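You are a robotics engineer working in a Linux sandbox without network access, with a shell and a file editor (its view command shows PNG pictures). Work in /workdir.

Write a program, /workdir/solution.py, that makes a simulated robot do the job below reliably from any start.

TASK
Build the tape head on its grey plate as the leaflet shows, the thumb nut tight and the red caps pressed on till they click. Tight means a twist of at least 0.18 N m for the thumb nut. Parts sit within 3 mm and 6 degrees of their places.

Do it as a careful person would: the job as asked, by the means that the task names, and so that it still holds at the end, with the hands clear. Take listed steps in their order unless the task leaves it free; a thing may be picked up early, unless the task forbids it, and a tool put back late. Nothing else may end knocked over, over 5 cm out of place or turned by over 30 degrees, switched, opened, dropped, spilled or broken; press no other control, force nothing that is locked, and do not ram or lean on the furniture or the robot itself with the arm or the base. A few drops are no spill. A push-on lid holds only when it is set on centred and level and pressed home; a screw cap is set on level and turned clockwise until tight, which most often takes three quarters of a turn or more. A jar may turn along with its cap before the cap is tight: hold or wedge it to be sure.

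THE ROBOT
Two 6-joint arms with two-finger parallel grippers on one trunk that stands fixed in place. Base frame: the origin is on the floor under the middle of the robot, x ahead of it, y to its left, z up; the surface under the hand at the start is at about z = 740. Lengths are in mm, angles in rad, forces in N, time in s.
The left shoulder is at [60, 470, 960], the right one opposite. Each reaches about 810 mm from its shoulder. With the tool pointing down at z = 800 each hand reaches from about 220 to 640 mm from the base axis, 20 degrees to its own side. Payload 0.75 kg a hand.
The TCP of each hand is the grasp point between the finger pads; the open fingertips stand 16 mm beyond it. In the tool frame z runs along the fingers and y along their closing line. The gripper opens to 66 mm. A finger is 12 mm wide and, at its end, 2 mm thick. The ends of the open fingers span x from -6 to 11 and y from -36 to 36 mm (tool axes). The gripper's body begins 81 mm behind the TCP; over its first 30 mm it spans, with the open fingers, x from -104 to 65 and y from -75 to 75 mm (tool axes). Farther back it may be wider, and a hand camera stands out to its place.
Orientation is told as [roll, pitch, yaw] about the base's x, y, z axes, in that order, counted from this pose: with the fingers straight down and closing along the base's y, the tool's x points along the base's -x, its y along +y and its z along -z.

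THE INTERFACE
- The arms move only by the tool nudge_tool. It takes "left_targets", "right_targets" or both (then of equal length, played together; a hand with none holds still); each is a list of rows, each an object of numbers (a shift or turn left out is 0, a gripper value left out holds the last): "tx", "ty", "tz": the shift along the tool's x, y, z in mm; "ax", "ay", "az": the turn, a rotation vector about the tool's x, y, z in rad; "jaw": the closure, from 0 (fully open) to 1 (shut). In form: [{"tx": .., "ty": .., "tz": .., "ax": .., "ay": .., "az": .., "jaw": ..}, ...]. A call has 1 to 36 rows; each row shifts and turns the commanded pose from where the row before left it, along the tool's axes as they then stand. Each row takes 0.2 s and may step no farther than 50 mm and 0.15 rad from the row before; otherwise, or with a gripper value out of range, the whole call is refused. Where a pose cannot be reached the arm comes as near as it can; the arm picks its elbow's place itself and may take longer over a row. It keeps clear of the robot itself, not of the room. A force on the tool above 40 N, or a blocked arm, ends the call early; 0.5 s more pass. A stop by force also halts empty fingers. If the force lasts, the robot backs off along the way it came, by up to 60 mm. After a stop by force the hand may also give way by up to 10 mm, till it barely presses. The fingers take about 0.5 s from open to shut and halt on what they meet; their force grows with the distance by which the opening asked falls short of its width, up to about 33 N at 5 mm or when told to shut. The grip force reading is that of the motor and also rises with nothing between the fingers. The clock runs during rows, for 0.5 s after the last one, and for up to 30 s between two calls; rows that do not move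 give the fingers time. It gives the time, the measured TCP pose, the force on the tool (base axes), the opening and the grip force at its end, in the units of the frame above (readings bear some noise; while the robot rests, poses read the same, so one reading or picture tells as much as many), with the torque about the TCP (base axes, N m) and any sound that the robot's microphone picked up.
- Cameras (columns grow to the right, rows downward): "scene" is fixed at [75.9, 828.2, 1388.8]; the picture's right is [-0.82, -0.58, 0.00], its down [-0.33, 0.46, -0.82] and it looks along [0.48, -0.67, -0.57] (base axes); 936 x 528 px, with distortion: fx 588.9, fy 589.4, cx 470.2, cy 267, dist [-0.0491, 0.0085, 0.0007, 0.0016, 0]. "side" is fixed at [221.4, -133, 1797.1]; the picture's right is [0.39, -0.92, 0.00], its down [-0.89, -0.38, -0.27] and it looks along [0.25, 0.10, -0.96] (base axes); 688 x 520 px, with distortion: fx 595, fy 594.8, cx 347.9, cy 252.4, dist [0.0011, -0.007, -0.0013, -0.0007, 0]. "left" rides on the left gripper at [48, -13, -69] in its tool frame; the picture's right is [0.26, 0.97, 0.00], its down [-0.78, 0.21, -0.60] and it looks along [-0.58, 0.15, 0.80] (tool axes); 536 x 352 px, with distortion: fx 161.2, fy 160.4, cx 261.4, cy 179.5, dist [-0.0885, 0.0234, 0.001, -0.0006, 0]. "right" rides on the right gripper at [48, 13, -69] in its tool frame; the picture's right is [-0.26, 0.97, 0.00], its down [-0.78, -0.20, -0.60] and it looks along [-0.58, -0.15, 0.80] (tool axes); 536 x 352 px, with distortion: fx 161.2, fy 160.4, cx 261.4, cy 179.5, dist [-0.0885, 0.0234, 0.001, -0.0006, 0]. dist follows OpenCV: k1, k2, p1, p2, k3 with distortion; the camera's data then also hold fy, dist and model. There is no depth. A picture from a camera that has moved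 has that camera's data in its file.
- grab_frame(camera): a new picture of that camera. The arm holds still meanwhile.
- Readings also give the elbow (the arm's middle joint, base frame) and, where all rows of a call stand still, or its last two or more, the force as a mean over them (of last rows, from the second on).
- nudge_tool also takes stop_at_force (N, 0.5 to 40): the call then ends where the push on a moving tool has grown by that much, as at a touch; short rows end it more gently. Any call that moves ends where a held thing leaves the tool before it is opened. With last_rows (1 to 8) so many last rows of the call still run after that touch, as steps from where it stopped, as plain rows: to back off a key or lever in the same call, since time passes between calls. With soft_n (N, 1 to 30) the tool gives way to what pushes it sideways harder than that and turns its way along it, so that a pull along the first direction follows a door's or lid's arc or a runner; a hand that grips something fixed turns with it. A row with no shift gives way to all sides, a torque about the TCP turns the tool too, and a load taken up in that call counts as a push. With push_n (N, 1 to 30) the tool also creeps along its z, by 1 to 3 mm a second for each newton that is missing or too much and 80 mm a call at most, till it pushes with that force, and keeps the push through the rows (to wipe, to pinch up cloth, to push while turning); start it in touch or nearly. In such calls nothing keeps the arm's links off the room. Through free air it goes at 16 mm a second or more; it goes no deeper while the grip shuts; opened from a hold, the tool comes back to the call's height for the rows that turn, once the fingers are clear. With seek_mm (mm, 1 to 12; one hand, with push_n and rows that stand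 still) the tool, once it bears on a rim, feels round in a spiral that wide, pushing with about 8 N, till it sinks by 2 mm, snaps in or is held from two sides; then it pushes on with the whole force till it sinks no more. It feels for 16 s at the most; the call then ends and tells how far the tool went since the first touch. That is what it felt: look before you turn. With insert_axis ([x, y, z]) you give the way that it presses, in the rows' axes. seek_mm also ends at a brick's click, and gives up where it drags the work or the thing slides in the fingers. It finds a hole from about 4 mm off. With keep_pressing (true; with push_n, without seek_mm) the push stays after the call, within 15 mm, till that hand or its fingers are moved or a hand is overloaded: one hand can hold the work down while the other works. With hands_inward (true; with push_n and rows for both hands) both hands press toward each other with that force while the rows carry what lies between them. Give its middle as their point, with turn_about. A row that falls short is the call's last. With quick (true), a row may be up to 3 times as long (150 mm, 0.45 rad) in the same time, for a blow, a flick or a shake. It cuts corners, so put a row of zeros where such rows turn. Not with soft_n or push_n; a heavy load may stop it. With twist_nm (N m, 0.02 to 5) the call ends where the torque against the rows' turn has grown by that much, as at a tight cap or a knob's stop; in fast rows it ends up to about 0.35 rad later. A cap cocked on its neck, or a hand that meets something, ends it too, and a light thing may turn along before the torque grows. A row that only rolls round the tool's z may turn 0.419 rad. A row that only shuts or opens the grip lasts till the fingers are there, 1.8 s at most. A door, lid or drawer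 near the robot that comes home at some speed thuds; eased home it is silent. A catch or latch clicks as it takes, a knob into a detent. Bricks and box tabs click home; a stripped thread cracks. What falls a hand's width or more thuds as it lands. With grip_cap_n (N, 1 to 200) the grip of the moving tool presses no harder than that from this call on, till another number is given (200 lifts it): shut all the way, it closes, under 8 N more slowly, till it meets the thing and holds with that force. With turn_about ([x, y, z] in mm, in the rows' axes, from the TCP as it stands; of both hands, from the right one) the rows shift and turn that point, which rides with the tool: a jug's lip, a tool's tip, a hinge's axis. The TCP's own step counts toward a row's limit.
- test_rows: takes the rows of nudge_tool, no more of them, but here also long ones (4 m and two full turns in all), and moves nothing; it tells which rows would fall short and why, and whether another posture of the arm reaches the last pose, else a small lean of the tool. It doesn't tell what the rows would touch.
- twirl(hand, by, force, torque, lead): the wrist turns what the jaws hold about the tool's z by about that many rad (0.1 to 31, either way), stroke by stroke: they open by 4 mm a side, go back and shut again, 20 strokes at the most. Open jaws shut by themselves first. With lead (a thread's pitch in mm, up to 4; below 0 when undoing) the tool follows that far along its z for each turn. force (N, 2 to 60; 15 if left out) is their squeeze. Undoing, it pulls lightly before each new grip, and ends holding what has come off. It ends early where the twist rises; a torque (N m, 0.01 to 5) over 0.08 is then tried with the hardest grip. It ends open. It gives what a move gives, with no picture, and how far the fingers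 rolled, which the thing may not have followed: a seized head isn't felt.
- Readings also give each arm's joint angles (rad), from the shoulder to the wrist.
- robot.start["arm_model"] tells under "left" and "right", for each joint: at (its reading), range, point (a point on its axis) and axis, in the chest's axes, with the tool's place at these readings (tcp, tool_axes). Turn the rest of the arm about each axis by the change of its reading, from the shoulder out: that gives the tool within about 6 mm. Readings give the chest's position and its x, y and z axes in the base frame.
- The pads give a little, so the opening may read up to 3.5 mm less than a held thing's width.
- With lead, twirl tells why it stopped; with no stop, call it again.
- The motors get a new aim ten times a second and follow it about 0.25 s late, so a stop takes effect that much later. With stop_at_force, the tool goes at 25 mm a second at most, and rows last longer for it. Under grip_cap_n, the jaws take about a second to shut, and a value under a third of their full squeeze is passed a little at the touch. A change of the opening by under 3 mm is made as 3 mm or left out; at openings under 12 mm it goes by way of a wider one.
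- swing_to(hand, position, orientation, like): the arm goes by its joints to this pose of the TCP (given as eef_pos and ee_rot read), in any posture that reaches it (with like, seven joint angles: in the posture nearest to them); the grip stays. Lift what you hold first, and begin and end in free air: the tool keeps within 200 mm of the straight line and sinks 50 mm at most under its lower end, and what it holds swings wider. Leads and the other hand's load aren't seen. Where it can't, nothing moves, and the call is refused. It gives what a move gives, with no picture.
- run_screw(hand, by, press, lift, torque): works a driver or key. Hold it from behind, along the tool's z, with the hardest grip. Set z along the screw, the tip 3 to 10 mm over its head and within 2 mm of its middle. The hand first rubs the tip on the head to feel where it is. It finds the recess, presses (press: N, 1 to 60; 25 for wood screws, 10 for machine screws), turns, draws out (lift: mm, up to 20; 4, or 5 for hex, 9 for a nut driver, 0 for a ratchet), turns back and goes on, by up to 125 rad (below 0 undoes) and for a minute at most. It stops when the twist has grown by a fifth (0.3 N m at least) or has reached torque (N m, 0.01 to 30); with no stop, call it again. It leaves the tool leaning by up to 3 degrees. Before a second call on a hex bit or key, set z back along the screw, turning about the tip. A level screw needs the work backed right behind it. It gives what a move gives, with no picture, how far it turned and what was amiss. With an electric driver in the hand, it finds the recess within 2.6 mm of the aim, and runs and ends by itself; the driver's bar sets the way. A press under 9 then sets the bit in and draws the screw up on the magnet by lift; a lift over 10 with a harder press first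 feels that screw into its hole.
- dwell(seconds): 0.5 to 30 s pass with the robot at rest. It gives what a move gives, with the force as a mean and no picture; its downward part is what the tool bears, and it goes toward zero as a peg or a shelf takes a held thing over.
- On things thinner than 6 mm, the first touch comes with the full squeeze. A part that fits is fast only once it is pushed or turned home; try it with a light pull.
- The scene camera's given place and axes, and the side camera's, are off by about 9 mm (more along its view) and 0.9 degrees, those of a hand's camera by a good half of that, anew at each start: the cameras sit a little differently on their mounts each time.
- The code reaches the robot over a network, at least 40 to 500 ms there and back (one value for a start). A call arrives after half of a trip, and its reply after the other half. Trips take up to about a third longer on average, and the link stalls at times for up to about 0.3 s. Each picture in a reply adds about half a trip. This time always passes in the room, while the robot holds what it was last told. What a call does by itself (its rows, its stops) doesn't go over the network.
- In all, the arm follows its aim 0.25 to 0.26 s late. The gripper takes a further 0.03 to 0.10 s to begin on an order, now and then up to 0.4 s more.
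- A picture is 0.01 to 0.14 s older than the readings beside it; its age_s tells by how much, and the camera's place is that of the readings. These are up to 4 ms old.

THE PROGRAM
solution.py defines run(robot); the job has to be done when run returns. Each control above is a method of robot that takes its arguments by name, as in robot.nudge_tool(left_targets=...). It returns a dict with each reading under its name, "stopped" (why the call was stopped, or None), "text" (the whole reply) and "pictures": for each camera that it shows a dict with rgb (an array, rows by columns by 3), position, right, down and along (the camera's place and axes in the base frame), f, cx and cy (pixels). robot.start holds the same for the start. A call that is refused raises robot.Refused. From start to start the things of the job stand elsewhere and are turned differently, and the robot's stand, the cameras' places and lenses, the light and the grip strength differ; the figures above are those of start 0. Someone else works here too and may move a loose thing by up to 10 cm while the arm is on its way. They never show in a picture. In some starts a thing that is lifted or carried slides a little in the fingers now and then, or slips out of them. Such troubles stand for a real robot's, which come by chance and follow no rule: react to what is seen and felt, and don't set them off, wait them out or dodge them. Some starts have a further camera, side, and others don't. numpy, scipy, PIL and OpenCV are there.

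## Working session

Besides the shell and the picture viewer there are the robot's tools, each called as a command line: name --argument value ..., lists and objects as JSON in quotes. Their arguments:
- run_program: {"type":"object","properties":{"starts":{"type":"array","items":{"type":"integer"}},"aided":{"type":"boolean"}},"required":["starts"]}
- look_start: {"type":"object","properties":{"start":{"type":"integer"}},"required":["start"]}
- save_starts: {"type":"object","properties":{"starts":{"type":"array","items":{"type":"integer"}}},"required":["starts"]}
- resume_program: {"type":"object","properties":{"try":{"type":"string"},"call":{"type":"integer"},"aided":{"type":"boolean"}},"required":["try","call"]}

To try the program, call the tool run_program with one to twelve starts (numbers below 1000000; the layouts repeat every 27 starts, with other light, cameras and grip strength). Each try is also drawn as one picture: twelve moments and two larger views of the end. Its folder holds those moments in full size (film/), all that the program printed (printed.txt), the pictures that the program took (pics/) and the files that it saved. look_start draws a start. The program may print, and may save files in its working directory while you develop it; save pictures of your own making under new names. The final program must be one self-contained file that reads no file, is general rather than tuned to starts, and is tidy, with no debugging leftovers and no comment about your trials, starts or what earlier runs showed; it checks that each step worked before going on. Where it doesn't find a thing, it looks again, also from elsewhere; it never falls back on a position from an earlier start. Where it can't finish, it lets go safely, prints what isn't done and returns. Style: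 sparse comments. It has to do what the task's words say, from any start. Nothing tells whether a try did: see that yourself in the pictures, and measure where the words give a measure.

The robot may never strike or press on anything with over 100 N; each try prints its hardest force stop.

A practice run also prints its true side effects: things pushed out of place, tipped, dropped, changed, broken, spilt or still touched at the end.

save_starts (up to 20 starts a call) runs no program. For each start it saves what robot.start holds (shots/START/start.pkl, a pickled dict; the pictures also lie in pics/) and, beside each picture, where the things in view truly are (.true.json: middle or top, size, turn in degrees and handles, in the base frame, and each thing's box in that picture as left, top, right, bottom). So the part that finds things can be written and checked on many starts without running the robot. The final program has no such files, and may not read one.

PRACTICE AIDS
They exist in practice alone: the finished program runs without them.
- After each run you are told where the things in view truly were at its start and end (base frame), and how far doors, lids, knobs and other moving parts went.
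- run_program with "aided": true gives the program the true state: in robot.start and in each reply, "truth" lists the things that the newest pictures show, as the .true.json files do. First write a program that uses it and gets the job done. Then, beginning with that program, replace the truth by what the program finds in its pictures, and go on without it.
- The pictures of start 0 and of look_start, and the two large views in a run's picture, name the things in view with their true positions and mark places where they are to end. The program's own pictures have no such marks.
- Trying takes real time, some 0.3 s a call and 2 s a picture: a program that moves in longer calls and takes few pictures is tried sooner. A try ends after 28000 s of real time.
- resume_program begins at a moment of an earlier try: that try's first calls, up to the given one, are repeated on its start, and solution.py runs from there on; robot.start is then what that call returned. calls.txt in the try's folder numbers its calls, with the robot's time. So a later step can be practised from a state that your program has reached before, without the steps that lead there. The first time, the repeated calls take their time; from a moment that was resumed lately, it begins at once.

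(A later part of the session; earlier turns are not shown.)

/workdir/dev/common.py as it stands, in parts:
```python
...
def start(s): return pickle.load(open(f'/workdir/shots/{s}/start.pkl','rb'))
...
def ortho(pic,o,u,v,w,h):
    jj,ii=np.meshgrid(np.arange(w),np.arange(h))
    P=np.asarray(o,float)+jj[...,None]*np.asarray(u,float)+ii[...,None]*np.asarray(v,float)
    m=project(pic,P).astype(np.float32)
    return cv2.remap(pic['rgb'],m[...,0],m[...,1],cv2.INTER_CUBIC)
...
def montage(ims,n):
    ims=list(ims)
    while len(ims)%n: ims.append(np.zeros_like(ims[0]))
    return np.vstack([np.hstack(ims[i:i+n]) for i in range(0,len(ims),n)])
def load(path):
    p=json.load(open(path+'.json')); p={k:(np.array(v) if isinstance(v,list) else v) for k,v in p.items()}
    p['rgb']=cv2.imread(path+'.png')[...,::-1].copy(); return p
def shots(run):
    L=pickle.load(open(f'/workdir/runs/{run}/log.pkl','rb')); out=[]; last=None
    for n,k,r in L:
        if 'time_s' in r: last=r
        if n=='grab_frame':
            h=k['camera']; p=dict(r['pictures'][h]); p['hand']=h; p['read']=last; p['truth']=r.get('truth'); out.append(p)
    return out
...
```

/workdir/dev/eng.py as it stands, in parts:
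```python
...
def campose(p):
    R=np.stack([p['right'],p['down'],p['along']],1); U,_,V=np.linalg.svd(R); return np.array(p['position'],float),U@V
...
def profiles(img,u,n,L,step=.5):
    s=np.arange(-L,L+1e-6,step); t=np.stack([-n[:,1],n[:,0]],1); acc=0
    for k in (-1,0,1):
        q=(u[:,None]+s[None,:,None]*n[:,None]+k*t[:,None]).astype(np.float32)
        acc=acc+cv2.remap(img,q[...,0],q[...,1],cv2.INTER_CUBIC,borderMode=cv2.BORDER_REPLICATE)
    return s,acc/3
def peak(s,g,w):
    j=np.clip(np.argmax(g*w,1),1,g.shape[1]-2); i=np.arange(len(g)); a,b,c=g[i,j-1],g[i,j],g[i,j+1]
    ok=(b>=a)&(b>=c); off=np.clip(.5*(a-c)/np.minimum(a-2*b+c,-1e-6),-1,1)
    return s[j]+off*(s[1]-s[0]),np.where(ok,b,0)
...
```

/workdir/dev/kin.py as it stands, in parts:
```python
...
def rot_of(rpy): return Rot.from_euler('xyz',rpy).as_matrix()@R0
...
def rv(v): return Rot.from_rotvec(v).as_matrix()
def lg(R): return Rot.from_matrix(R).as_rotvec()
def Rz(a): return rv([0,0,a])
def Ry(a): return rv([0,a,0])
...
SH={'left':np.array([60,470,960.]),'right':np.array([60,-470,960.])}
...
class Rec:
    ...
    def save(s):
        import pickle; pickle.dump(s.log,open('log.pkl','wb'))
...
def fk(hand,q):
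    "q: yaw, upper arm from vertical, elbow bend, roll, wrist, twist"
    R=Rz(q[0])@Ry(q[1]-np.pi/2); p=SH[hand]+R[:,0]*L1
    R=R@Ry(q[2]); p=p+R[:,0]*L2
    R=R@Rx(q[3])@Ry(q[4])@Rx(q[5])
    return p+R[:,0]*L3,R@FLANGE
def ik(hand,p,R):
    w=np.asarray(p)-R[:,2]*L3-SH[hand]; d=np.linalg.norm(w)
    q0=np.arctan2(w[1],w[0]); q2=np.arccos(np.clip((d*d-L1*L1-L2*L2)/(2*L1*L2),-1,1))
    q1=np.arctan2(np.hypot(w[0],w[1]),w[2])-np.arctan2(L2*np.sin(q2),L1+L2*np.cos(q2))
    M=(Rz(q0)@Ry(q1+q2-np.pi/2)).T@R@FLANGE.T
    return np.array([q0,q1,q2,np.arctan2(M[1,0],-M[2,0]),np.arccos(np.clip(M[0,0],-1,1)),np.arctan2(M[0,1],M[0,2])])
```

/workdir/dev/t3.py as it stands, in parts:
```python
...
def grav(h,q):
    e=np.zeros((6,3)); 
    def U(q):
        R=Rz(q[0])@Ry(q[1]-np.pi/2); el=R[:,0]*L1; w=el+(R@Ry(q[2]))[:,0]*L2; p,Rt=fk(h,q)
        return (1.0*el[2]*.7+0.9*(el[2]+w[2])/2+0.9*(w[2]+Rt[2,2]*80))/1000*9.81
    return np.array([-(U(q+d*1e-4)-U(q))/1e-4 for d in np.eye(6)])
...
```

```bash
cd /workdir/dev; cat > t4.py <<'E'
from t3 import *
sets=[]
for run in ('006_start1','006_start8','006_start13'):
  for h in ('left','right'):
    D=[]
    for p in pics:
        if p['run']!=run or p['hand']!=h: continue
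        if run=='006_start1' and p['k'] in (41,54): continue
        cov=np.linalg.inv(p['H']+1e-6*np.eye(6)); sd=np.sqrt(np.diag(cov))
        if sd[:3].max()>.7: continue
        r=p['read']; P=np.array(r[h+'_eef_pos']); R=rot_of(r[h+'_ee_rot']); q=ik(h,P,R)
        if r[h+'_joint angles'][5]<0: q[3]-=np.pi*np.sign(q[3]); q[5]-=np.pi*np.sign(q[5]); q[4]*=-1
        if abs(q[4])<.1: continue
        C0,Rc=p['pose0']; e=np.r_[p['pose'][0]-C0,lg(p['pose'][1]@Rc.T)*1000]
        J=np.zeros((6,6)); Jt=np.zeros((6,6))
        for k in range(6):
            P2,R2=fk(h,q+np.eye(6)[k]*1e-5); P1,R1=fk(h,q); w=lg(R2@R1.T)/1e-5; v=(P2-P1)/1e-5
            J[:,k]=np.r_[(v+np.cross(w,C0-P))/1000,w]; Jt[:,k]=np.r_[v/1000,w]
        tau=Jt.T@np.r_[r[h+'_force'],r[h+'_moment']]
        Z=np.zeros((3,3)); g=grav(h,q); d=C0-SH[h]; X=np.cross(np.eye(3),d).T/1000
        el=(Rz(q[0])@Ry(q[1]-np.pi/2)); fa=el@Ry(q[2])
        F=dict(off=(J,30),mount=(np.block([[R,Z],[Z,R]]),np.r_[5,5,5,9,9,9]),grav=(J[:,1:]*g[1:],[3,3,20,20,20]),gain=(J*(q-[0,.6,1.4,0,.9,0]),15),
           sin=(np.hstack([J*np.sin(q),J*np.cos(q)]),10),sin2=(np.hstack([J*np.sin(2*q),J*np.cos(2*q)]),4),baset=(np.vstack([np.eye(3),Z]),3),baser=(np.vstack([X,np.eye(3)]),6),
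           link=(np.vstack([np.stack([el[:,0],fa[:,0],R[:,2]],1),Z]),2),lash=(J*np.tanh(tau/np.array([.3,.5,.4,.1,.1,.05])),4),glash=(J[:,3:5]*np.tanh(g[3:5]/.05),5))
        D.append((e,F,cov,q))
    sets.append((run,h,D))
def fit(keys,show=False):
    out=[]
    for run,h,D in sets:
        Aa=[np.hstack([F[k][0] for k in keys]) for e,F,c,q in D]; sig=np.concatenate([np.broadcast_to(D[0][1][k][1],D[0][1][k][0].shape[1]) for k in keys])
        W=np.diag(1/np.array([.3,.3,.3,1.5,1.5,1.5])**2)
        H=np.diag(1./sig**2)+sum(a.T@W@a for a in Aa); g=sum(a.T@W@d[0] for a,d in zip(Aa,D))
        out.append(np.array([d[0]-a@np.linalg.solve(H-a.T@W@a,g-a.T@W@d[0]) for a,d in zip(Aa,D)]))
        if show:
            x=np.linalg.solve(H,g); i=0; t=''
            for k in keys: n=D[0][1][k][0].shape[1]; t+=f' {k} {x[i:i+n].round(0)}'; i+=n
            print(run[9:],h,t)
    e=np.vstack(out); np.set_printoptions(precision=2); print(keys,'LOO rms',np.sqrt((e**2).mean(0)),'med',np.median(np.abs(e),0))
b=['off','mount']
fit(b)
for k in ('grav','gain','sin','sin2','baset','baser','link','lash','glash'): fit(b+[k])
for k in ('grav','sin','sin2','baset','baser','link','lash','glash'): fit(b+['gain',k])
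fit(b+['gain','grav','lash','glash'],True)
fit(b+['gain','grav','sin','sin2','baset','baser','link','lash','glash'])
E
python3 t4.py
```

```text
['off', 'mount'] LOO rms [0.77 0.9  0.64 3.04 2.96 1.78] med [0.38 0.43 0.4  1.7  1.64 0.92]
['off', 'mount', 'grav'] LOO rms [0.7  0.91 0.56 2.96 3.1  1.81] med [0.32 0.47 0.32 1.54 1.83 0.97]
['off', 'mount', 'gain'] LOO rms [0.7  0.85 0.56 2.87 2.96 2.28] med [0.34 0.55 0.32 1.55 1.92 1.24]
['off', 'mount', 'sin'] LOO rms [0.73 0.82 0.55 2.89 2.82 2.48] med [0.32 0.46 0.34 1.43 1.8  1.32]
['off', 'mount', 'sin2'] LOO rms [0.7  0.81 0.56 2.92 2.77 2.29] med [0.34 0.48 0.34 1.48 1.72 1.28]
['off', 'mount', 'baset'] LOO rms [0.6  0.51 0.58 2.28 2.52 1.59] med [0.34 0.36 0.37 1.4  1.46 0.67]
['off', 'mount', 'baser'] LOO rms [0.66 0.92 0.54 2.3  2.59 1.61] med [0.31 0.44 0.32 1.16 1.41 0.92]
['off', 'mount', 'link'] LOO rms [0.74 0.91 0.62 3.04 2.97 1.79] med [0.34 0.44 0.37 1.69 1.52 0.96]
['off', 'mount', 'lash'] LOO rms [0.76 0.88 0.63 3.16 3.06 1.83] med [0.41 0.46 0.4  1.73 1.76 1.  ]
['off', 'mount', 'glash'] LOO rms [0.76 0.9  0.64 3.05 2.98 1.84] med [0.39 0.41 0.4  1.65 1.73 0.96]
['off', 'mount', 'gain', 'grav'] LOO rms [0.73 0.85 0.56 2.89 2.95 2.25] med [0.35 0.53 0.36 1.52 1.68 1.21]
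['off', 'mount', 'gain', 'sin'] LOO rms [0.7  0.82 0.56 2.87 2.86 2.62] med [0.33 0.46 0.34 1.39 1.77 1.36]
['off', 'mount', 'gain', 'sin2'] LOO rms [0.72 0.81 0.56 2.9  2.88 2.44] med [0.35 0.46 0.35 1.51 1.7  1.38]
['off', 'mount', 'gain', 'baset'] LOO rms [0.59 0.52 0.58 2.26 2.57 1.67] med [0.33 0.35 0.4  1.2  1.46 0.73]
['off', 'mount', 'gain', 'baser'] LOO rms [0.61 0.86 0.51 2.3  2.57 2.15] med [0.3  0.5  0.29 1.28 1.56 1.12]
['off', 'mount', 'gain', 'link'] LOO rms [0.71 0.85 0.55 2.97 2.91 2.25] med [0.32 0.5  0.36 1.62 1.76 1.22]
['off', 'mount', 'gain', 'lash'] LOO rms [0.72 0.84 0.57 2.97 3.04 2.39] med [0.36 0.52 0.33 1.66 1.85 1.23]
['off', 'mount', 'gain', 'glash'] LOO rms [0.7  0.84 0.56 2.96 2.94 2.28] med [0.35 0.53 0.35 1.52 1.83 1.23]
1 left  off [ 14.  21. -16. -34.  27.  37.] mount [ 2. -1. -3. 11. -0.  1.] gain [-7. -8. -5. 18. -1. -0.] grav [-1.  1. 16. -1.  0.] lash [ 1.  0. -1.  0.  0.  0.] glash [ 6. -0.]
1 right  off [ 15.  -9.  14. -43. -12.   2.] mount [ 1.  9.  2.  8. -8. -3.] gain [  3. -19.  -4.  -6.   4.  -3.] grav [ 2. -5.  5.  6. -0.] lash [-0. -1. -2. -0.  1.  0.] glash [2. 0.]
8 left  off [ 12.  12.  -4. -30.  10.  31.] mount [ 2. -1. -2.  4.  2.  3.] gain [-1.  1. -2.  5.  2.  0.] grav [-1. -1.  8.  5. -0.] lash [ 1. -0.  0.  0. -1. -0.] glash [1. 0.]
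8 right  off [-16.   8.   2.  39.  -3. -47.] mount [-1.  1. -1. -9. -1. -4.] gain [ 1.  8.  1.  3.  3. -3.] grav [-1.  1.  7.  5.  0.] lash [-0. -1. -0. -0. -0. -0.] glash [3. 1.]
13 left  off [ -0.  11. -14.   1.  17.  15.] mount [-6. -2. -2. -1. -6.  2.] gain [-5. -7.  3.  0.  8.  0.] grav [ 0. -0. -2.  9. -0.] lash [-0.  0. -1.  1. -0. -0.] glash [ 0. -1.]
13 right  off [-3.  7. -8.  2.  2. 22.] mount [ 2.  0. -3. -0. -6.  2.] gain [ 1.  0.  3. -2.  1. -0.] grav [-0.  2. -0. -8. -0.] lash [-0. -0.  0. -1. -0. -0.] glash [0. 2.]
['off', 'mount', 'gain', 'grav', 'lash', 'glash'] LOO rms [0.75 0.85 0.58 3.   3.   2.37] med [0.41 0.52 0.31 1.57 1.82 1.17]
['off', 'mount', 'gain', 'grav', 'sin', 'sin2', 'baset', 'baser', 'link', 'lash', 'glash'] LOO rms [0.55 0.46 0.52 2.04 2.65 1.83] med [0.3  0.32 0.29 0.98 1.4  0.6 ]
```

```bash
cd /workdir/dev; cat > fing.py <<'E'
from common import *
from eng import *
from scipy.optimize import least_squares
np.set_printoptions(precision=2,suppress=True,linewidth=170)
def mount(p,r,h):
    P=np.array(r[h+'_eef_pos']); R=rot_of(r[h+'_ee_rot']); C,Rc=campose(p); return R.T@(C-P),R.T@Rc
if __name__=='__main__':
    for h in ('left','right'):
        M=[mount(start(s)['pictures'][h],start(s),h) for s in range(40)]
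        print(h,np.mean([m[0] for m in M],0),np.std([m[0] for m in M],0)); R=Rot.from_matrix([m[1] for m in M]); print(R.mean().as_rotvec().round(4).tolist(),np.std((R*R.mean().inv()).as_rotvec(),0)*1000)
    p=shots('006_start8')[29]; c,Rc=mount(p,p['read'],'left'); c=c+[2,-1.5,-2.1]
    def ray(x,y):
        u=535-(140+x/3-1/3); v=351-(60+y/3-1/3)
        Km=np.array([[p['f'],0,p['cx']],[0,p['fy'],p['cy']],[0,0,1]]); a=cv2.undistortPointsIter(np.array([[[u,v]]]),Km,np.array(p['dist']),None,None,(3,50,1e-9))[0,0]; return Rc@np.r_[a,1]
    for nm,xy,y in (('Lfar',(252,345),33),('Lnear',(235,381),34),('Ltop',(187,0),33),('Rfar',(558,415),-33),('Rnear',(555,456),-33),('Rtop',(757,0),-33),('L2far',(323,357),16.5),('L2near',(308,398),17.5),('R2far',(476,398),-16.5),('R2near',(471,437),-16.5)):
        d=ray(*xy); print(nm,c+d*(y-c[1])/d[1], 'at z16',c+d*(16-c[2])/d[2])
    for nm,a,b,dy in (('knee in',(45,118),(975-810,135),-16.5),('kneeR',(1402-810,303),(385,862-600),16.5),('kneeRout',(1572-810,352),(575,914-600),16.5),('kneeLout',(843-810,220),(160,842-600),-16.5)):
        d1,d2=ray(*a),ray(*b); t=np.linalg.lstsq(np.stack([d1,-d2],1),np.array([0,-dy,0]),rcond=None)[0]; print(nm,c+d1*t[0])
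E
python3 fing.py
```

```text
left [ 47.82 -12.64 -68.72] [0.73 0.43 0.82]
[-0.5436, -0.4184, 1.264] [1.06 0.92 0.95]
right [ 47.75  12.56 -69.02] [0.55 0.45 0.23]
[-0.4483, -0.5824, 1.7588] [1.08 1.1  0.99]
Lfar [ 0.04 33.   13.73] at z16 [-1.29 34.26 16.  ]
Lnear [ 8.05 34.   16.51] at z16 [ 8.29 33.72 16.  ]
Ltop [-13.6   33.   -48.37] at z16 [-194.65  166.94   16.  ]
Rfar [ -1.51 -33.    16.72] at z16 [ -1.09 -32.84  16.  ]
Rnear [  7.9 -33.   16.1] at z16 [  7.95 -32.98  16.  ]
Rtop [ -7.07 -33.   -55.91] at z16 [-279.55 -124.1    16.  ]
L2far [-0.31 16.5  12.58] at z16 [-2.37 17.75 16.  ]
L2near [ 7.61 17.5  16.89] at z16 [ 8.04 17.18 16.  ]
R2far [-10.2 -16.5  32.1] at z16 [ -0.81 -16.1   16.  ]
R2near [ 10.46 -16.5   10.95] at z16 [  8.03 -16.66  16.  ]
knee in [ 10.32  39.6  -43.52]
kneeR [ 23.16 -21.9  -43.05]
kneeRout [ 19.66 -38.48 -37.55]
kneeLout [ 21.47  35.51 -38.14]
```

```bash
cd /workdir/dev; cat > fing2.py <<'E'
from fing import *
MR={'left':rv([-0.5436,-0.4184,1.264]),'right':rv([-0.4483,-0.5824,1.7588])}; MP={'left':np.array([48,-12.6,-69.1]),'right':np.array([48,12.6,-69.1])}
def fpts(f,w):
    a0,a1,b0,b1,c0,c1,tz,y0,a2,b2=f; P=[];T=[];O=[]
    for s in (1,-1):
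        d=np.arange(2,58,1.5); P.append(np.stack([a0+a1*d+a2*d*d/1000,s*(w/2+y0)+0*d,16-d],1)); T+=[[a1,0,-1]]*len(d); O+=[[-1,-s,0]]*len(d)
        d=np.arange(2,44,1.5); P.append(np.stack([b0+b1*d+b2*d*d/1000,s*(w/2+c0+c1*d),16-d],1)); T+=[[b1,s*c1,-1]]*len(d); O+=[[1,s,0]]*len(d)
        d=np.arange(1,6.6,.7); P.append(np.stack([d,s*(w/2+y0)+0*d,16+tz+0*d],1)); T+=[[1,0,0]]*len(d); O+=[[0,-s,1]]*len(d)
    return np.vstack(P),np.array(T,float),np.array(O,float)
def fproj(p,m,P): h=p['hand']; return pix(p,(P-MP[h]-m[:3])@(rv(m[3:]/1000)@MR[h]))
def fassoc(p,m,f,L):
    P,T,O=fpts(f,p['w']); u=fproj(p,m,P); t=fproj(p,m,P+.1*T)-u; t/=np.linalg.norm(t,axis=1)[:,None]; n=np.stack([t[:,1],-t[:,0]],1)
    n*=np.sign(((fproj(p,m,P+.1*O)-u)*n).sum(1))[:,None]
    s,pr=profiles(p['f32'],u,n,L+3); lum=pr.max(2); g=np.gradient(lum,axis=1)*2
    inner=np.minimum.accumulate(lum[:,::-1],1)[:,::-1]
    dark=np.roll(lum,5,1)<75
    d,st=peak(s,g,np.exp(-.5*(s/L)**2)*(np.abs(s)<=L)*dark)
    ok=(st>8)&(u[:,0]>4)&(u[:,0]<532)&(u[:,1]>4)&(u[:,1]<348)
    return ok,n,u+d[:,None]*n
G=[]
prior={(1,'left'):[1.5,-.7,-2.7,11,0,2],(8,'left'):[2,-1.5,-2.1,4,1,2],(13,'left'):[-6.4,-2.2,-2.3,0,-6,2],(1,'right'):[1,9,2,8,-5,-2],(8,'right'):[-1.4,.7,-.5,-8,1,-3],(13,'right'):[2.1,0,-3,0,-5.4,2]}
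def prep(p,h,w): p=dict(p); p.update(hand=h,w=w,f32=cv2.GaussianBlur(p['rgb'].astype(np.float32),(0,0),.6)); return p
if __name__=='__main__':
    for (st,h),m in prior.items():
        S=shots(f'006_start{st}'); G.append(dict(st=st,h=h,m=np.array(m,float),m0=np.array(m,float),sig=np.array([.7,.7,.9,3,3,3]),pics=[prep(p,h,p['read'][h+'_gripper_width']) for p in (S[29:32]+S[12:14] if h=='left' else S[62:65]+S[38:40])]))
    for st in range(40):
        for h in ('left','right'):
            if (st,h) not in prior: G.append(dict(st=st,h=h,m=np.zeros(6),m0=np.zeros(6),sig=np.array([4,4,4,6,6,6.]),pics=[prep(start(st)['pictures'][h],h,66.1)]))
    f=np.array([-1,-.13,8,.24,1.5,.33,0,0,0,0]); f0=f.copy()
    for it,L in enumerate((25,20,15,10,8,6,4,3,3,2,2,2,1.5,1.5)):
        N=len(f)+6*len(G); H=np.zeros((N,N)); g=np.zeros(N); rr=[]
        for i,gr in enumerate(G):
            gr['r']=[]
            for p in gr['pics']:
                ok,n,q=fassoc(p,gr['m'],f,L); R=lambda x:((fproj(p,x[len(f):],fpts(x[:len(f)],p['w'])[0])-q)*n).sum(1)[ok]
                x=np.r_[f,gr['m']]; r=R(x); J=np.stack([(R(x+e*1e-3)-r)/1e-3 for e in np.eye(len(x))],1)
                c=max(.3,L/4); w=1/(1+(r/c)**2)/c**2/3; cols=list(range(len(f)))+list(range(len(f)+6*i,len(f)+6*i+6))
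                H[np.ix_(cols,cols)]+=J.T@(w[:,None]*J); g[cols]+=J.T@(w*r); rr.append(r); gr['r']+=list(r)
        sig=np.r_[np.array([3,.1,3,.1,2,.1,.05,.3,1,1])*(1 if it>2 else .01),np.concatenate([gr['sig'] for gr in G])]; x=np.r_[f-f0,np.concatenate([gr['m']-gr['m0'] for gr in G])]
        Hs=H+np.diag(sig**-2.); d=-np.linalg.solve(Hs,g+x/sig**2); f=f+d[:len(f)]
        for i,gr in enumerate(G): gr['m']=gr['m']+d[len(f)+6*i:][:6]
        rr=np.concatenate(rr); print(L,len(rr),np.median(abs(rr)).round(3),f.round(3).tolist())
    sd=np.sqrt(np.diag(np.linalg.inv(Hs)))
    for i,gr in enumerate(G[:9]): print(gr['st'],gr['h'],gr['m'],sd[len(f)+6*i:][:6],np.median(np.abs(gr['r'])).round(2))
    M=np.array([gr['m'] for gr in G]); print(M.mean(0),M.std(0),np.abs(M).max(0)); print([(gr['st'],gr['h'],len(gr['r']),np.median(np.abs(gr['r'])).round(2)) for gr in G if np.median(np.abs(gr['r']))>.25 or len(gr['r'])<90])
    ims=[]
    for gr,k in ((G[1],0),(G[1],2),(G[3],0),(G[12],0)):
        p=gr['pics'][k]; im=cv2.resize(p['rgb'],None,fx=3,fy=3,interpolation=cv2.INTER_CUBIC)
        for q in fproj(p,gr['m'],fpts(f,p['w'])[0]): cv2.circle(im,tuple(np.round(q*3+1).astype(int)),1,(255,0,0),-1)
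        ims.append(im[::-1,::-1][200:720,400:1200])
    save('a',montage(ims,2))
E
python3 fing2.py
```

```text
25 14803 3.832 [-1.031, -0.131, 8.025, 0.241, 1.504, 0.33, -0.0, -0.0, -0.006, 0.002]
20 15107 0.98 [-1.05, -0.132, 8.042, 0.241, 1.505, 0.33, -0.0, -0.001, -0.011, 0.003]
15 15110 0.699 [-1.068, -0.133, 8.059, 0.241, 1.507, 0.33, -0.0, -0.001, -0.015, 0.003]
10 14925 0.606 [-1.956, -0.185, 8.798, 0.217, -0.948, 0.393, 0.02, 0.385, 0.432, -0.044]
8 14779 0.444 [-2.26, -0.185, 8.927, 0.216, -1.486, 0.399, 0.024, 0.549, 0.276, -0.083]
6 14456 0.396 [-2.392, -0.182, 8.931, 0.218, -1.725, 0.396, 0.031, 0.643, 0.137, -0.1]
4 13799 0.343 [-2.499, -0.18, 8.87, 0.221, -1.771, 0.387, 0.039, 0.725, 0.05, -0.095]
3 13131 0.282 [-2.554, -0.18, 8.806, 0.223, -1.767, 0.382, 0.044, 0.775, -0.007, -0.099]
3 13252 0.226 [-2.566, -0.178, 8.797, 0.224, -1.811, 0.378, 0.046, 0.775, -0.064, -0.104]
2 11781 0.183 [-2.578, -0.179, 8.731, 0.225, -1.708, 0.374, 0.047, 0.796, -0.101, -0.099]
2 11888 0.159 [-2.561, -0.178, 8.712, 0.225, -1.677, 0.374, 0.047, 0.778, -0.154, -0.102]
2 11833 0.15 [-2.542, -0.177, 8.705, 0.225, -1.629, 0.375, 0.046, 0.753, -0.2, -0.097]
1.5 10533 0.125 [-2.441, -0.18, 8.726, 0.223, -1.516, 0.382, 0.04, 0.709, -0.211, -0.091]
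1.5 10743 0.119 [-2.396, -0.183, 8.699, 0.222, -1.392, 0.385, 0.039, 0.701, -0.208, -0.088]
1 left [ 1.79 -0.51 -3.5  14.71  1.97  1.88] [0.26 0.21 0.22 1.68 1.8  1.44] 0.15
8 left [ 1.73 -1.02 -3.34  6.42  2.61  6.12] [0.26 0.21 0.23 1.7  1.76 1.48] 0.18
13 left [-5.99 -1.28 -1.62  5.28 -8.21 -4.89] [0.26 0.2  0.23 1.92 1.79 1.22] 0.18
1 right [ 0.42  6.99  1.24  1.13 -1.97  9.22] [0.26 0.2  0.24 1.75 1.71 1.48] 0.13
8 right [ -1.4    0.93  -1.16 -18.86   1.14   5.63] [0.26 0.2  0.23 1.75 1.61 1.31] 0.14
13 right [ 1.95 -0.12 -3.86 -7.55 -4.32  7.4 ] [0.26 0.21 0.23 1.67 1.62 1.38] 0.13
0 left [ 1.9  -1.14 -1.07 11.83 -3.48 -2.16] [0.31 0.38 0.34 3.29 3.25 2.68] 0.13
0 right [-5.37 -5.63 -0.33 -6.69 -4.33 -4.16] [0.29 0.27 0.27 2.55 2.89 1.86] 0.1
2 left [  4.62   0.28 -11.41  -1.98  -0.17   4.31] [0.33 0.41 0.42 3.33 3.27 2.64] 0.07
[ 0.12 -0.45 -2.35 -0.71 -0.7   0.56] [4.02 3.44 4.75 8.12 4.   3.92] [11.43 10.15 11.41 18.86  9.93  9.22]
[(5, 'right', 84, np.float64(0.14)), (12, 'left', 89, np.float64(0.13)), (16, 'left', 76, np.float64(0.13)), (25, 'left', 82, np.float64(0.14)), (30, 'left', 75, np.float64(0.1))]
```

View /workdir/v/a.png

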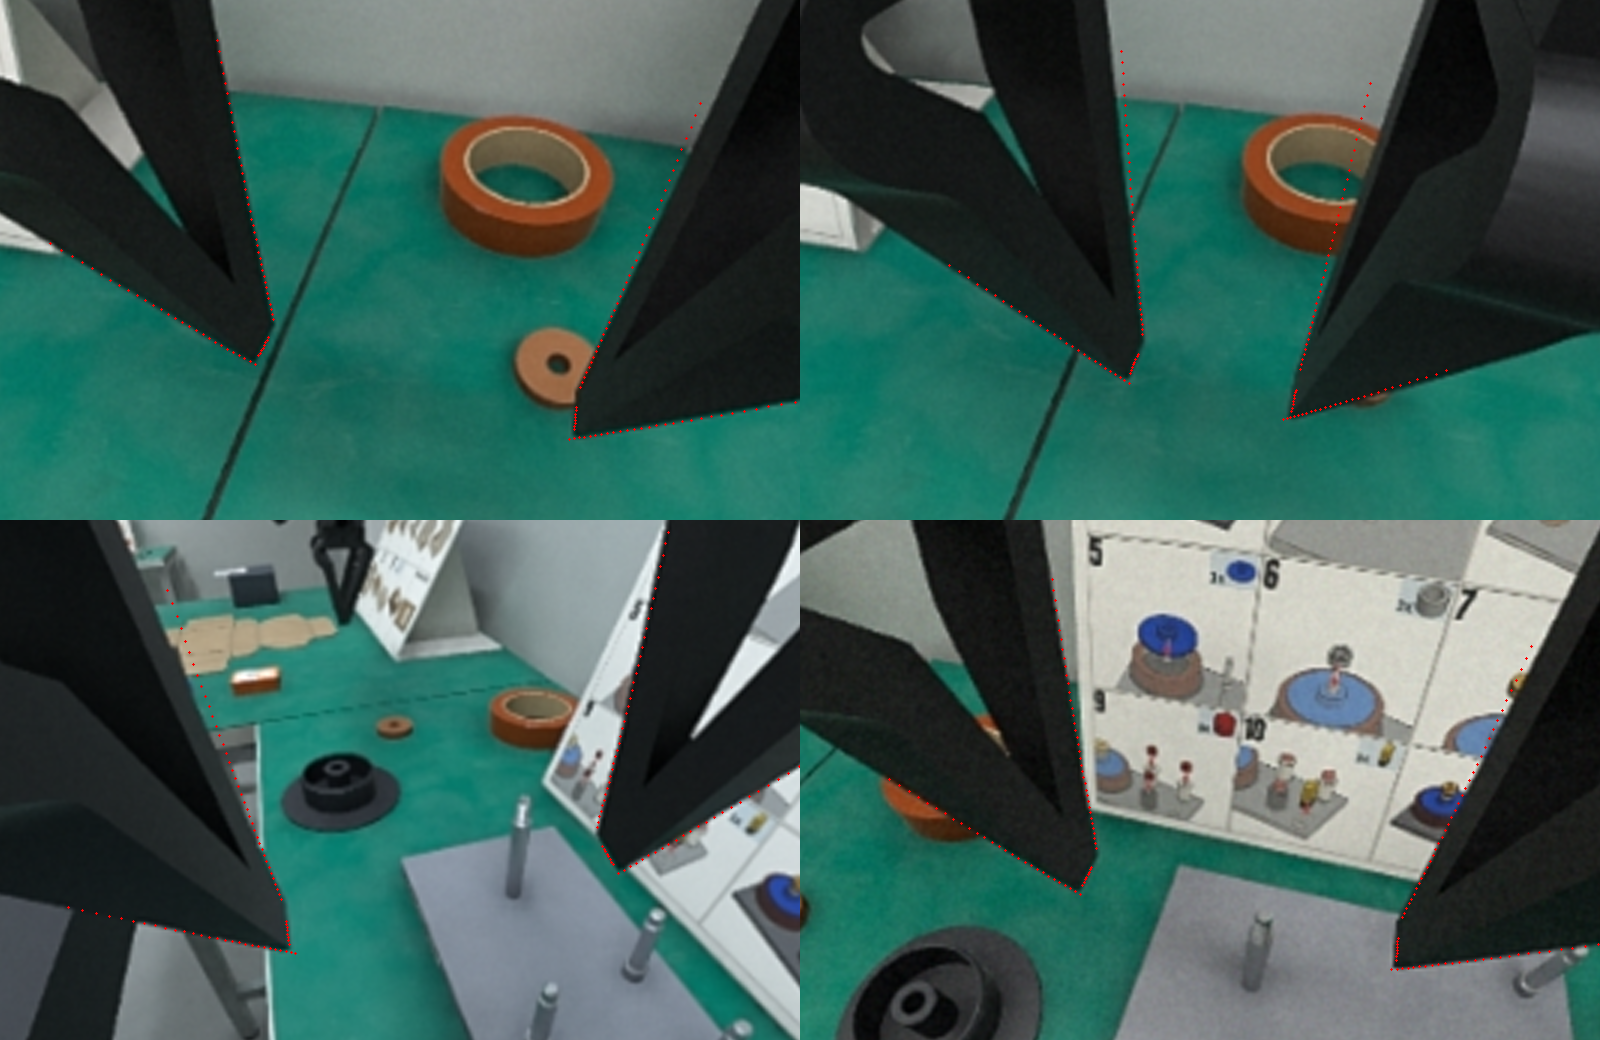

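```bash
cd /workdir/dev; python3 - <<'E'
s=open('fing2.py').read()
s=s.replace("a2,b2=f;","a2,b2,ya,yb=f;").replace("s*(w/2+y0)+0*d,16-d],1)); T+=[[a1,0,-1]]","s*(w/2+y0+ya*d+yb*d*d/1000),16-d],1)); T+=[[a1,s*ya,-1]]")
s=s.replace("f=np.array([-1,-.13,8,.24,1.5,.33,0,0,0,0])","f=np.array([-1,-.15,8,.24,.5,.36,0,0,0,0,.06,0])").replace(".05,.3,1,1])",".05,1,1,1,.1,1])").replace("(25,20,15,10,8,6,4,3,3,2,2,2,1.5,1.5)","(25,20,15,10,8,6,6,4,4,3,3,3,2,2,2,2,1.5,1.5,1.5)")
open('fing2.py','w').write(s)
E
python3 fing2.py | tail -16
```

```text
2 14428 0.071 [-1.804, -0.355, 7.961, 0.203, 2.187, 0.43, 0.005, 0.079, -0.026, -0.016, 0.097, 0.004]
2 14435 0.071 [-1.802, -0.355, 7.963, 0.203, 2.178, 0.43, 0.005, 0.081, -0.025, -0.018, 0.097, 0.005]
1.5 14168 0.069 [-1.787, -0.356, 7.958, 0.203, 2.219, 0.429, 0.005, 0.078, -0.017, -0.019, 0.098, 0.003]
1.5 14275 0.065 [-1.785, -0.356, 7.961, 0.203, 2.223, 0.429, 0.004, 0.077, -0.021, -0.012, 0.098, 0.003]
1.5 14294 0.065 [-1.787, -0.356, 7.96, 0.203, 2.229, 0.429, 0.005, 0.078, -0.023, -0.008, 0.098, 0.006]
1 left [ 1.9  -1.14 -1.75  5.96  0.76  5.16] [0.25 0.14 0.18 1.16 1.36 0.99] 0.06
8 left [ 1.86 -1.69 -1.98 -1.14  2.91  9.28] [0.25 0.14 0.18 1.16 1.38 1.01] 0.06
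13 left [-6.34 -2.3  -0.56 -3.78 -7.29 -4.16] [0.25 0.11 0.16 1.12 1.37 0.83] 0.08
1 right [ 0.48  6.96  2.95  5.99 -0.64  1.2 ] [0.25 0.13 0.18 1.21 1.34 1.04] 0.07
8 right [-1.65  2.09 -0.2  -9.18  4.67  6.01] [0.25 0.13 0.17 1.16 1.34 0.93] 0.07
13 right [ 2.06  0.5  -2.71 -2.08 -3.8   5.4 ] [0.25 0.14 0.18 1.15 1.37 1.01] 0.06
0 left [ 2.17 -2.95  0.27 -2.89 -6.61 -5.26] [0.29 0.31 0.27 2.54 2.75 2.25] 0.07
0 right [-5.71 -4.8   0.73  0.99 -3.69 -2.98] [0.28 0.25 0.23 2.38 2.45 1.63] 0.06
2 left [  5.27  -0.6  -11.82  -2.88  -1.27   4.6 ] [0.32 0.36 0.31 2.7  3.04 2.34] 0.06
[ 0.2  -0.54 -1.49 -1.38 -0.64  0.36] [4.36 3.44 5.22 4.05 4.48 4.3 ] [12.65  9.72 12.16  9.18 10.57  9.5 ]
[]
```

View /workdir/v/a.png

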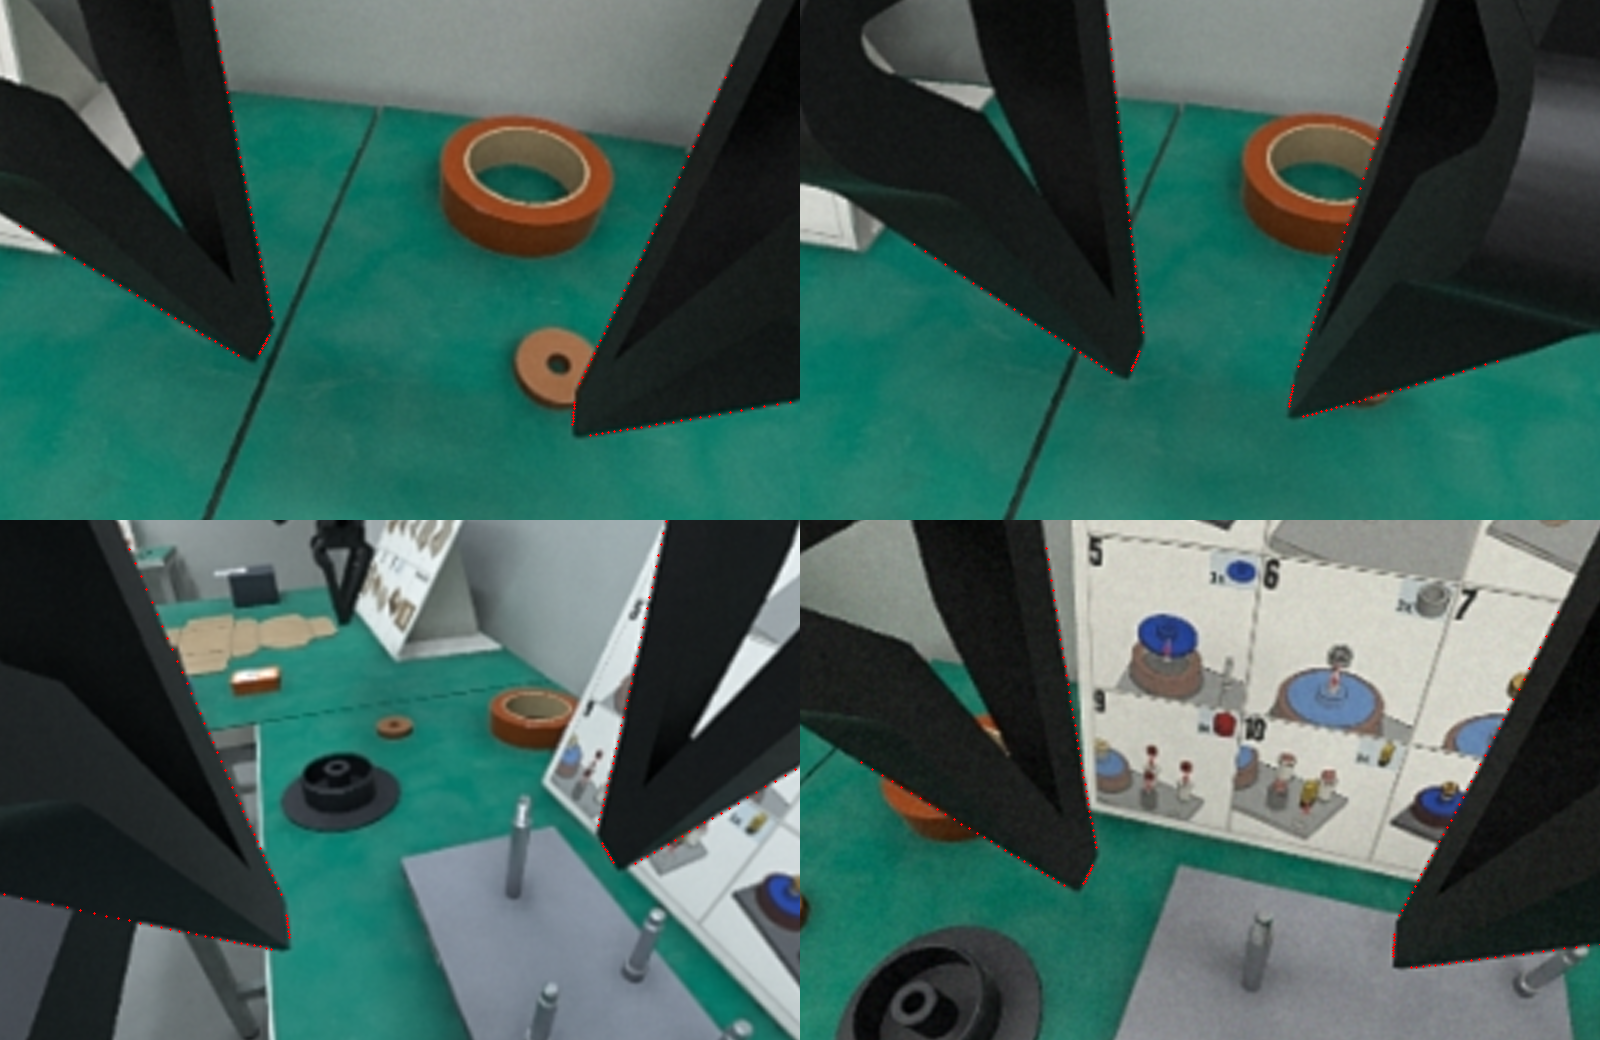

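```bash
cd /workdir/dev
cat > t5.py <<'E'
from t3 import *
np.set_printoptions(precision=2,suppress=True,linewidth=170)
def jac(h,q):
    J=np.zeros((6,6)); P1,R1=fk(h,q)
    for k in range(6):
        P2,R2=fk(h,q+np.eye(6)[k]*1e-5); J[:,k]=np.r_[(P2-P1)/1e-2,lg(R2@R1.T)/1e-5]
    return J
def qread(r,h):
    q=ik(h,np.array(r[h+'_eef_pos']),rot_of(r[h+'_ee_rot']))
    if r[h+'_joint angles'][5]<0: q[3]-=np.pi*np.sign(q[3]); q[5]-=np.pi*np.sign(q[5]); q[4]*=-1
    return q
for run in ('005_start1','005_start2','006_start1','006_start8','006_start13'):
  for h in ('left','right'):
    L=pickle.load(open(f'../runs/{run}/log.pkl','rb')); cmd=None; D=[]
    for n,k,r in L:
        if r.get('stopped') : cmd=None; continue
        if 'refused' in r: continue
        if n=='swing_to' and k['hand']==h: cmd=(np.array(k['position']),rot_of(k['orientation'])); mine=True
        elif n=='swing_to': mine=False
        if cmd is None or 'time_s' not in r or not mine: continue
        for row in k.get(h+'_targets',[]): cmd=(cmd[0]+cmd[1]@[row.get(a,0) for a in('tx','ty','tz')],cmd[1]@rv([row.get(a,0) for a in('ax','ay','az')]))
        q=qread(r,h); qc=ik(h,*cmd)
        if q[4]<.3: continue
        a=np.arange(1); g=np.array([np.sin(q[1]),np.sin(q[1]+q[2]),np.hypot(*fk(h,q)[1][:2,2])*np.sign(np.sin(q[1]+q[2]+q[4]))])
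        D.append((qc-q,jac(h,q).T@np.r_[r[h+'_force'],r[h+'_moment']],g,n))
    if len(D)<20: continue
    o=np.array([d[0] for d in D])*1000; t=np.array([d[1] for d in D]); g=np.array([d[2] for d in D]); print(run,h,len(D))
    for j in range(6):
        X=np.c_[t[:,j],np.ones(len(D))] if run<'006' or j in(0,3,5) else np.c_[t[:,j],g[:,{1:0,2:1,4:2}[j]:]]
        c=np.linalg.lstsq(X,o[:,j],rcond=None)[0]; print('  j',j,'coef',c,'res',np.std(o[:,j]-X@c).round(2),'tau pct',np.percentile(t[:,j],[5,95]),'o pct',np.percentile(o[:,j],[5,95]))
E
python3 t5.py | awk 'NR<=14 || NR>28'
cat > t6.py <<'E'
from ba import *
pics,objs,s,A=pickle.load(open('ba.pkl','rb'))
def fix(run,k):
    p=dict([p for p in pics if p['run']==run and p['k']==k][0]); C,R=p['pose']; p.update(position=C,right=R[:,0],down=R[:,1],along=R[:,2]); return p
ims=[]
for run,k,px in (('006_start13',15,485),('006_start13',38,485),('006_start13',20,485)):
    im=ortho(fix(run,k),[px+320,78+640,740],[0,-.8,0],[-.8,0,0],1600,700).copy()
    for v in range(-200,320,50): cv2.line(im,(0,int((320-v)/.8)),(1600,int((320-v)/.8)),(255,255,0)); cv2.putText(im,str(v),(5,int((320-v)/.8)-3),0,.5,(255,255,0))
    for v in range(-600,640,100): cv2.line(im,(int((640-v)/.8),0),(int((640-v)/.8),700),(255,255,0)); cv2.putText(im,str(v),(int((640-v)/.8)+3,15),0,.5,(255,255,0))
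    ims.append(im)
save('a',cv2.resize(montage(ims[:2],1),None,fx=.9,fy=.9,interpolation=cv2.INTER_AREA))
E
python3 t6.py
```

```text
005_start1 left 340
  j 0 coef [-1.99 -0.13] res 1.99 tau pct [-0.4   0.37] o pct [-3.68  3.63]
  j 1 coef [ -2.59 -15.61] res 8.43 tau pct [-1.18  1.62] o pct [-30.34  -3.34]
  j 2 coef [-2.33 -7.87] res 3.93 tau pct [-3.37  3.31] o pct [-18.45   2.03]
  j 3 coef [ 0.67 -1.17] res 2.2 tau pct [-0.17  0.15] o pct [-5.07  2.55]
  j 4 coef [1.64 0.77] res 3.8 tau pct [-2.18  1.78] o pct [-5.21  7.45]
  j 5 coef [-42.56   1.32] res 3.57 tau pct [-0.05  0.03] o pct [-4.76  6.59]
005_start2 left 340
  j 0 coef [-1.58  0.49] res 1.9 tau pct [-0.38  0.35] o pct [-3.12  3.83]
  j 1 coef [ -3.34 -15.11] res 8.23 tau pct [-1.1   1.62] o pct [-30.85  -4.14]
  j 2 coef [-2.29 -7.1 ] res 3.65 tau pct [-3.23  3.18] o pct [-16.54   2.82]
  j 3 coef [-2.37 -1.33] res 2.31 tau pct [-0.19  0.15] o pct [-4.31  1.71]
  j 4 coef [ 1.64 -0.2 ] res 3.43 tau pct [-2.1   1.72] o pct [-7.3   6.01]
  j 5 coef [-44.61   1.91] res 4.33 tau pct [-0.05  0.05] o pct [-6.39  9.07]
006_start8 left 64
  j 0 coef [-1.89 -0.43] res 2.1 tau pct [-0.51  0.48] o pct [-4.22  3.35]
  j 1 coef [ -4.68   0.3  -21.05  -0.06] res 9.77 tau pct [-1.95  2.37] o pct [-35.18  -2.99]
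  j 2 coef [ -2.72 -10.23   4.55] res 3.08 tau pct [-3.78  3.8 ] o pct [-19.75   2.11]
  j 3 coef [ 4.   -0.05] res 2.27 tau pct [-0.14  0.18] o pct [-3.77  2.71]
  j 4 coef [-0.24 -8.81] res 4.5 tau pct [-2.87  2.28] o pct [-9.75  8.43]
  j 5 coef [-22.49  -0.31] res 3.51 tau pct [-0.07  0.07] o pct [-5.42  6.12]
006_start8 right 69
  j 0 coef [-3.   -0.07] res 2.22 tau pct [-0.49  0.46] o pct [-4.19  3.75]
  j 1 coef [ -2.16  17.77 -24.38 -29.9 ] res 9.57 tau pct [-2.21  2.25] o pct [-36.51  -1.85]
  j 2 coef [-3.05 -8.06  0.78] res 4.22 tau pct [-3.22  3.68] o pct [-19.73   5.41]
  j 3 coef [-7.31  0.83] res 2.49 tau pct [-0.22  0.18] o pct [-2.4   4.51]
  j 4 coef [  1.67 -11.17] res 5.77 tau pct [-2.16  2.77] o pct [-12.7  10.7]
  j 5 coef [-7.2  -1.15] res 3.35 tau pct [-0.08  0.05] o pct [-5.58  5.89]
006_start13 left 70
  j 0 coef [-0.6  -0.65] res 1.94 tau pct [-0.34  0.47] o pct [-2.95  2.91]
  j 1 coef [ -2.2    1.49 -22.61   4.34] res 11.13 tau pct [-1.82  2.19] o pct [-36.82  -4.82]
  j 2 coef [-2.28 -7.06 -3.48] res 3.71 tau pct [-4.03  3.85] o pct [-18.    4.5]
  j 3 coef [-1.07 -0.81] res 2.18 tau pct [-0.18  0.18] o pct [-4.01  2.74]
  j 4 coef [ 0.24 -3.68] res 4.67 tau pct [-3.06  2.78] o pct [-9.58  5.32]
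  j 5 coef [-10.39   1.17] res 3.53 tau pct [-0.08  0.07] o pct [-4.35  7.08]
006_start13 right 73
  j 0 coef [-1.15 -0.13] res 1.79 tau pct [-0.7   0.42] o pct [-3.08  2.72]
  j 1 coef [ -2.82  22.93 -28.62 -25.85] res 10.95 tau pct [-2.49  2.54] o pct [-39.24  -3.21]
  j 2 coef [-2.4  -8.63 -4.62] res 4.9 tau pct [-3.76  4.49] o pct [-22.1    3.03]
  j 3 coef [-4.14  0.59] res 3.03 tau pct [-0.28  0.16] o pct [-4.24  6.83]
  j 4 coef [ 0.29 -3.77] res 5.94 tau pct [-2.79  3.44] o pct [-9.68  8.59]
  j 5 coef [-39.5   0.3] res 3.37 tau pct [-0.07  0.06] o pct [-4.71  4.92]
```

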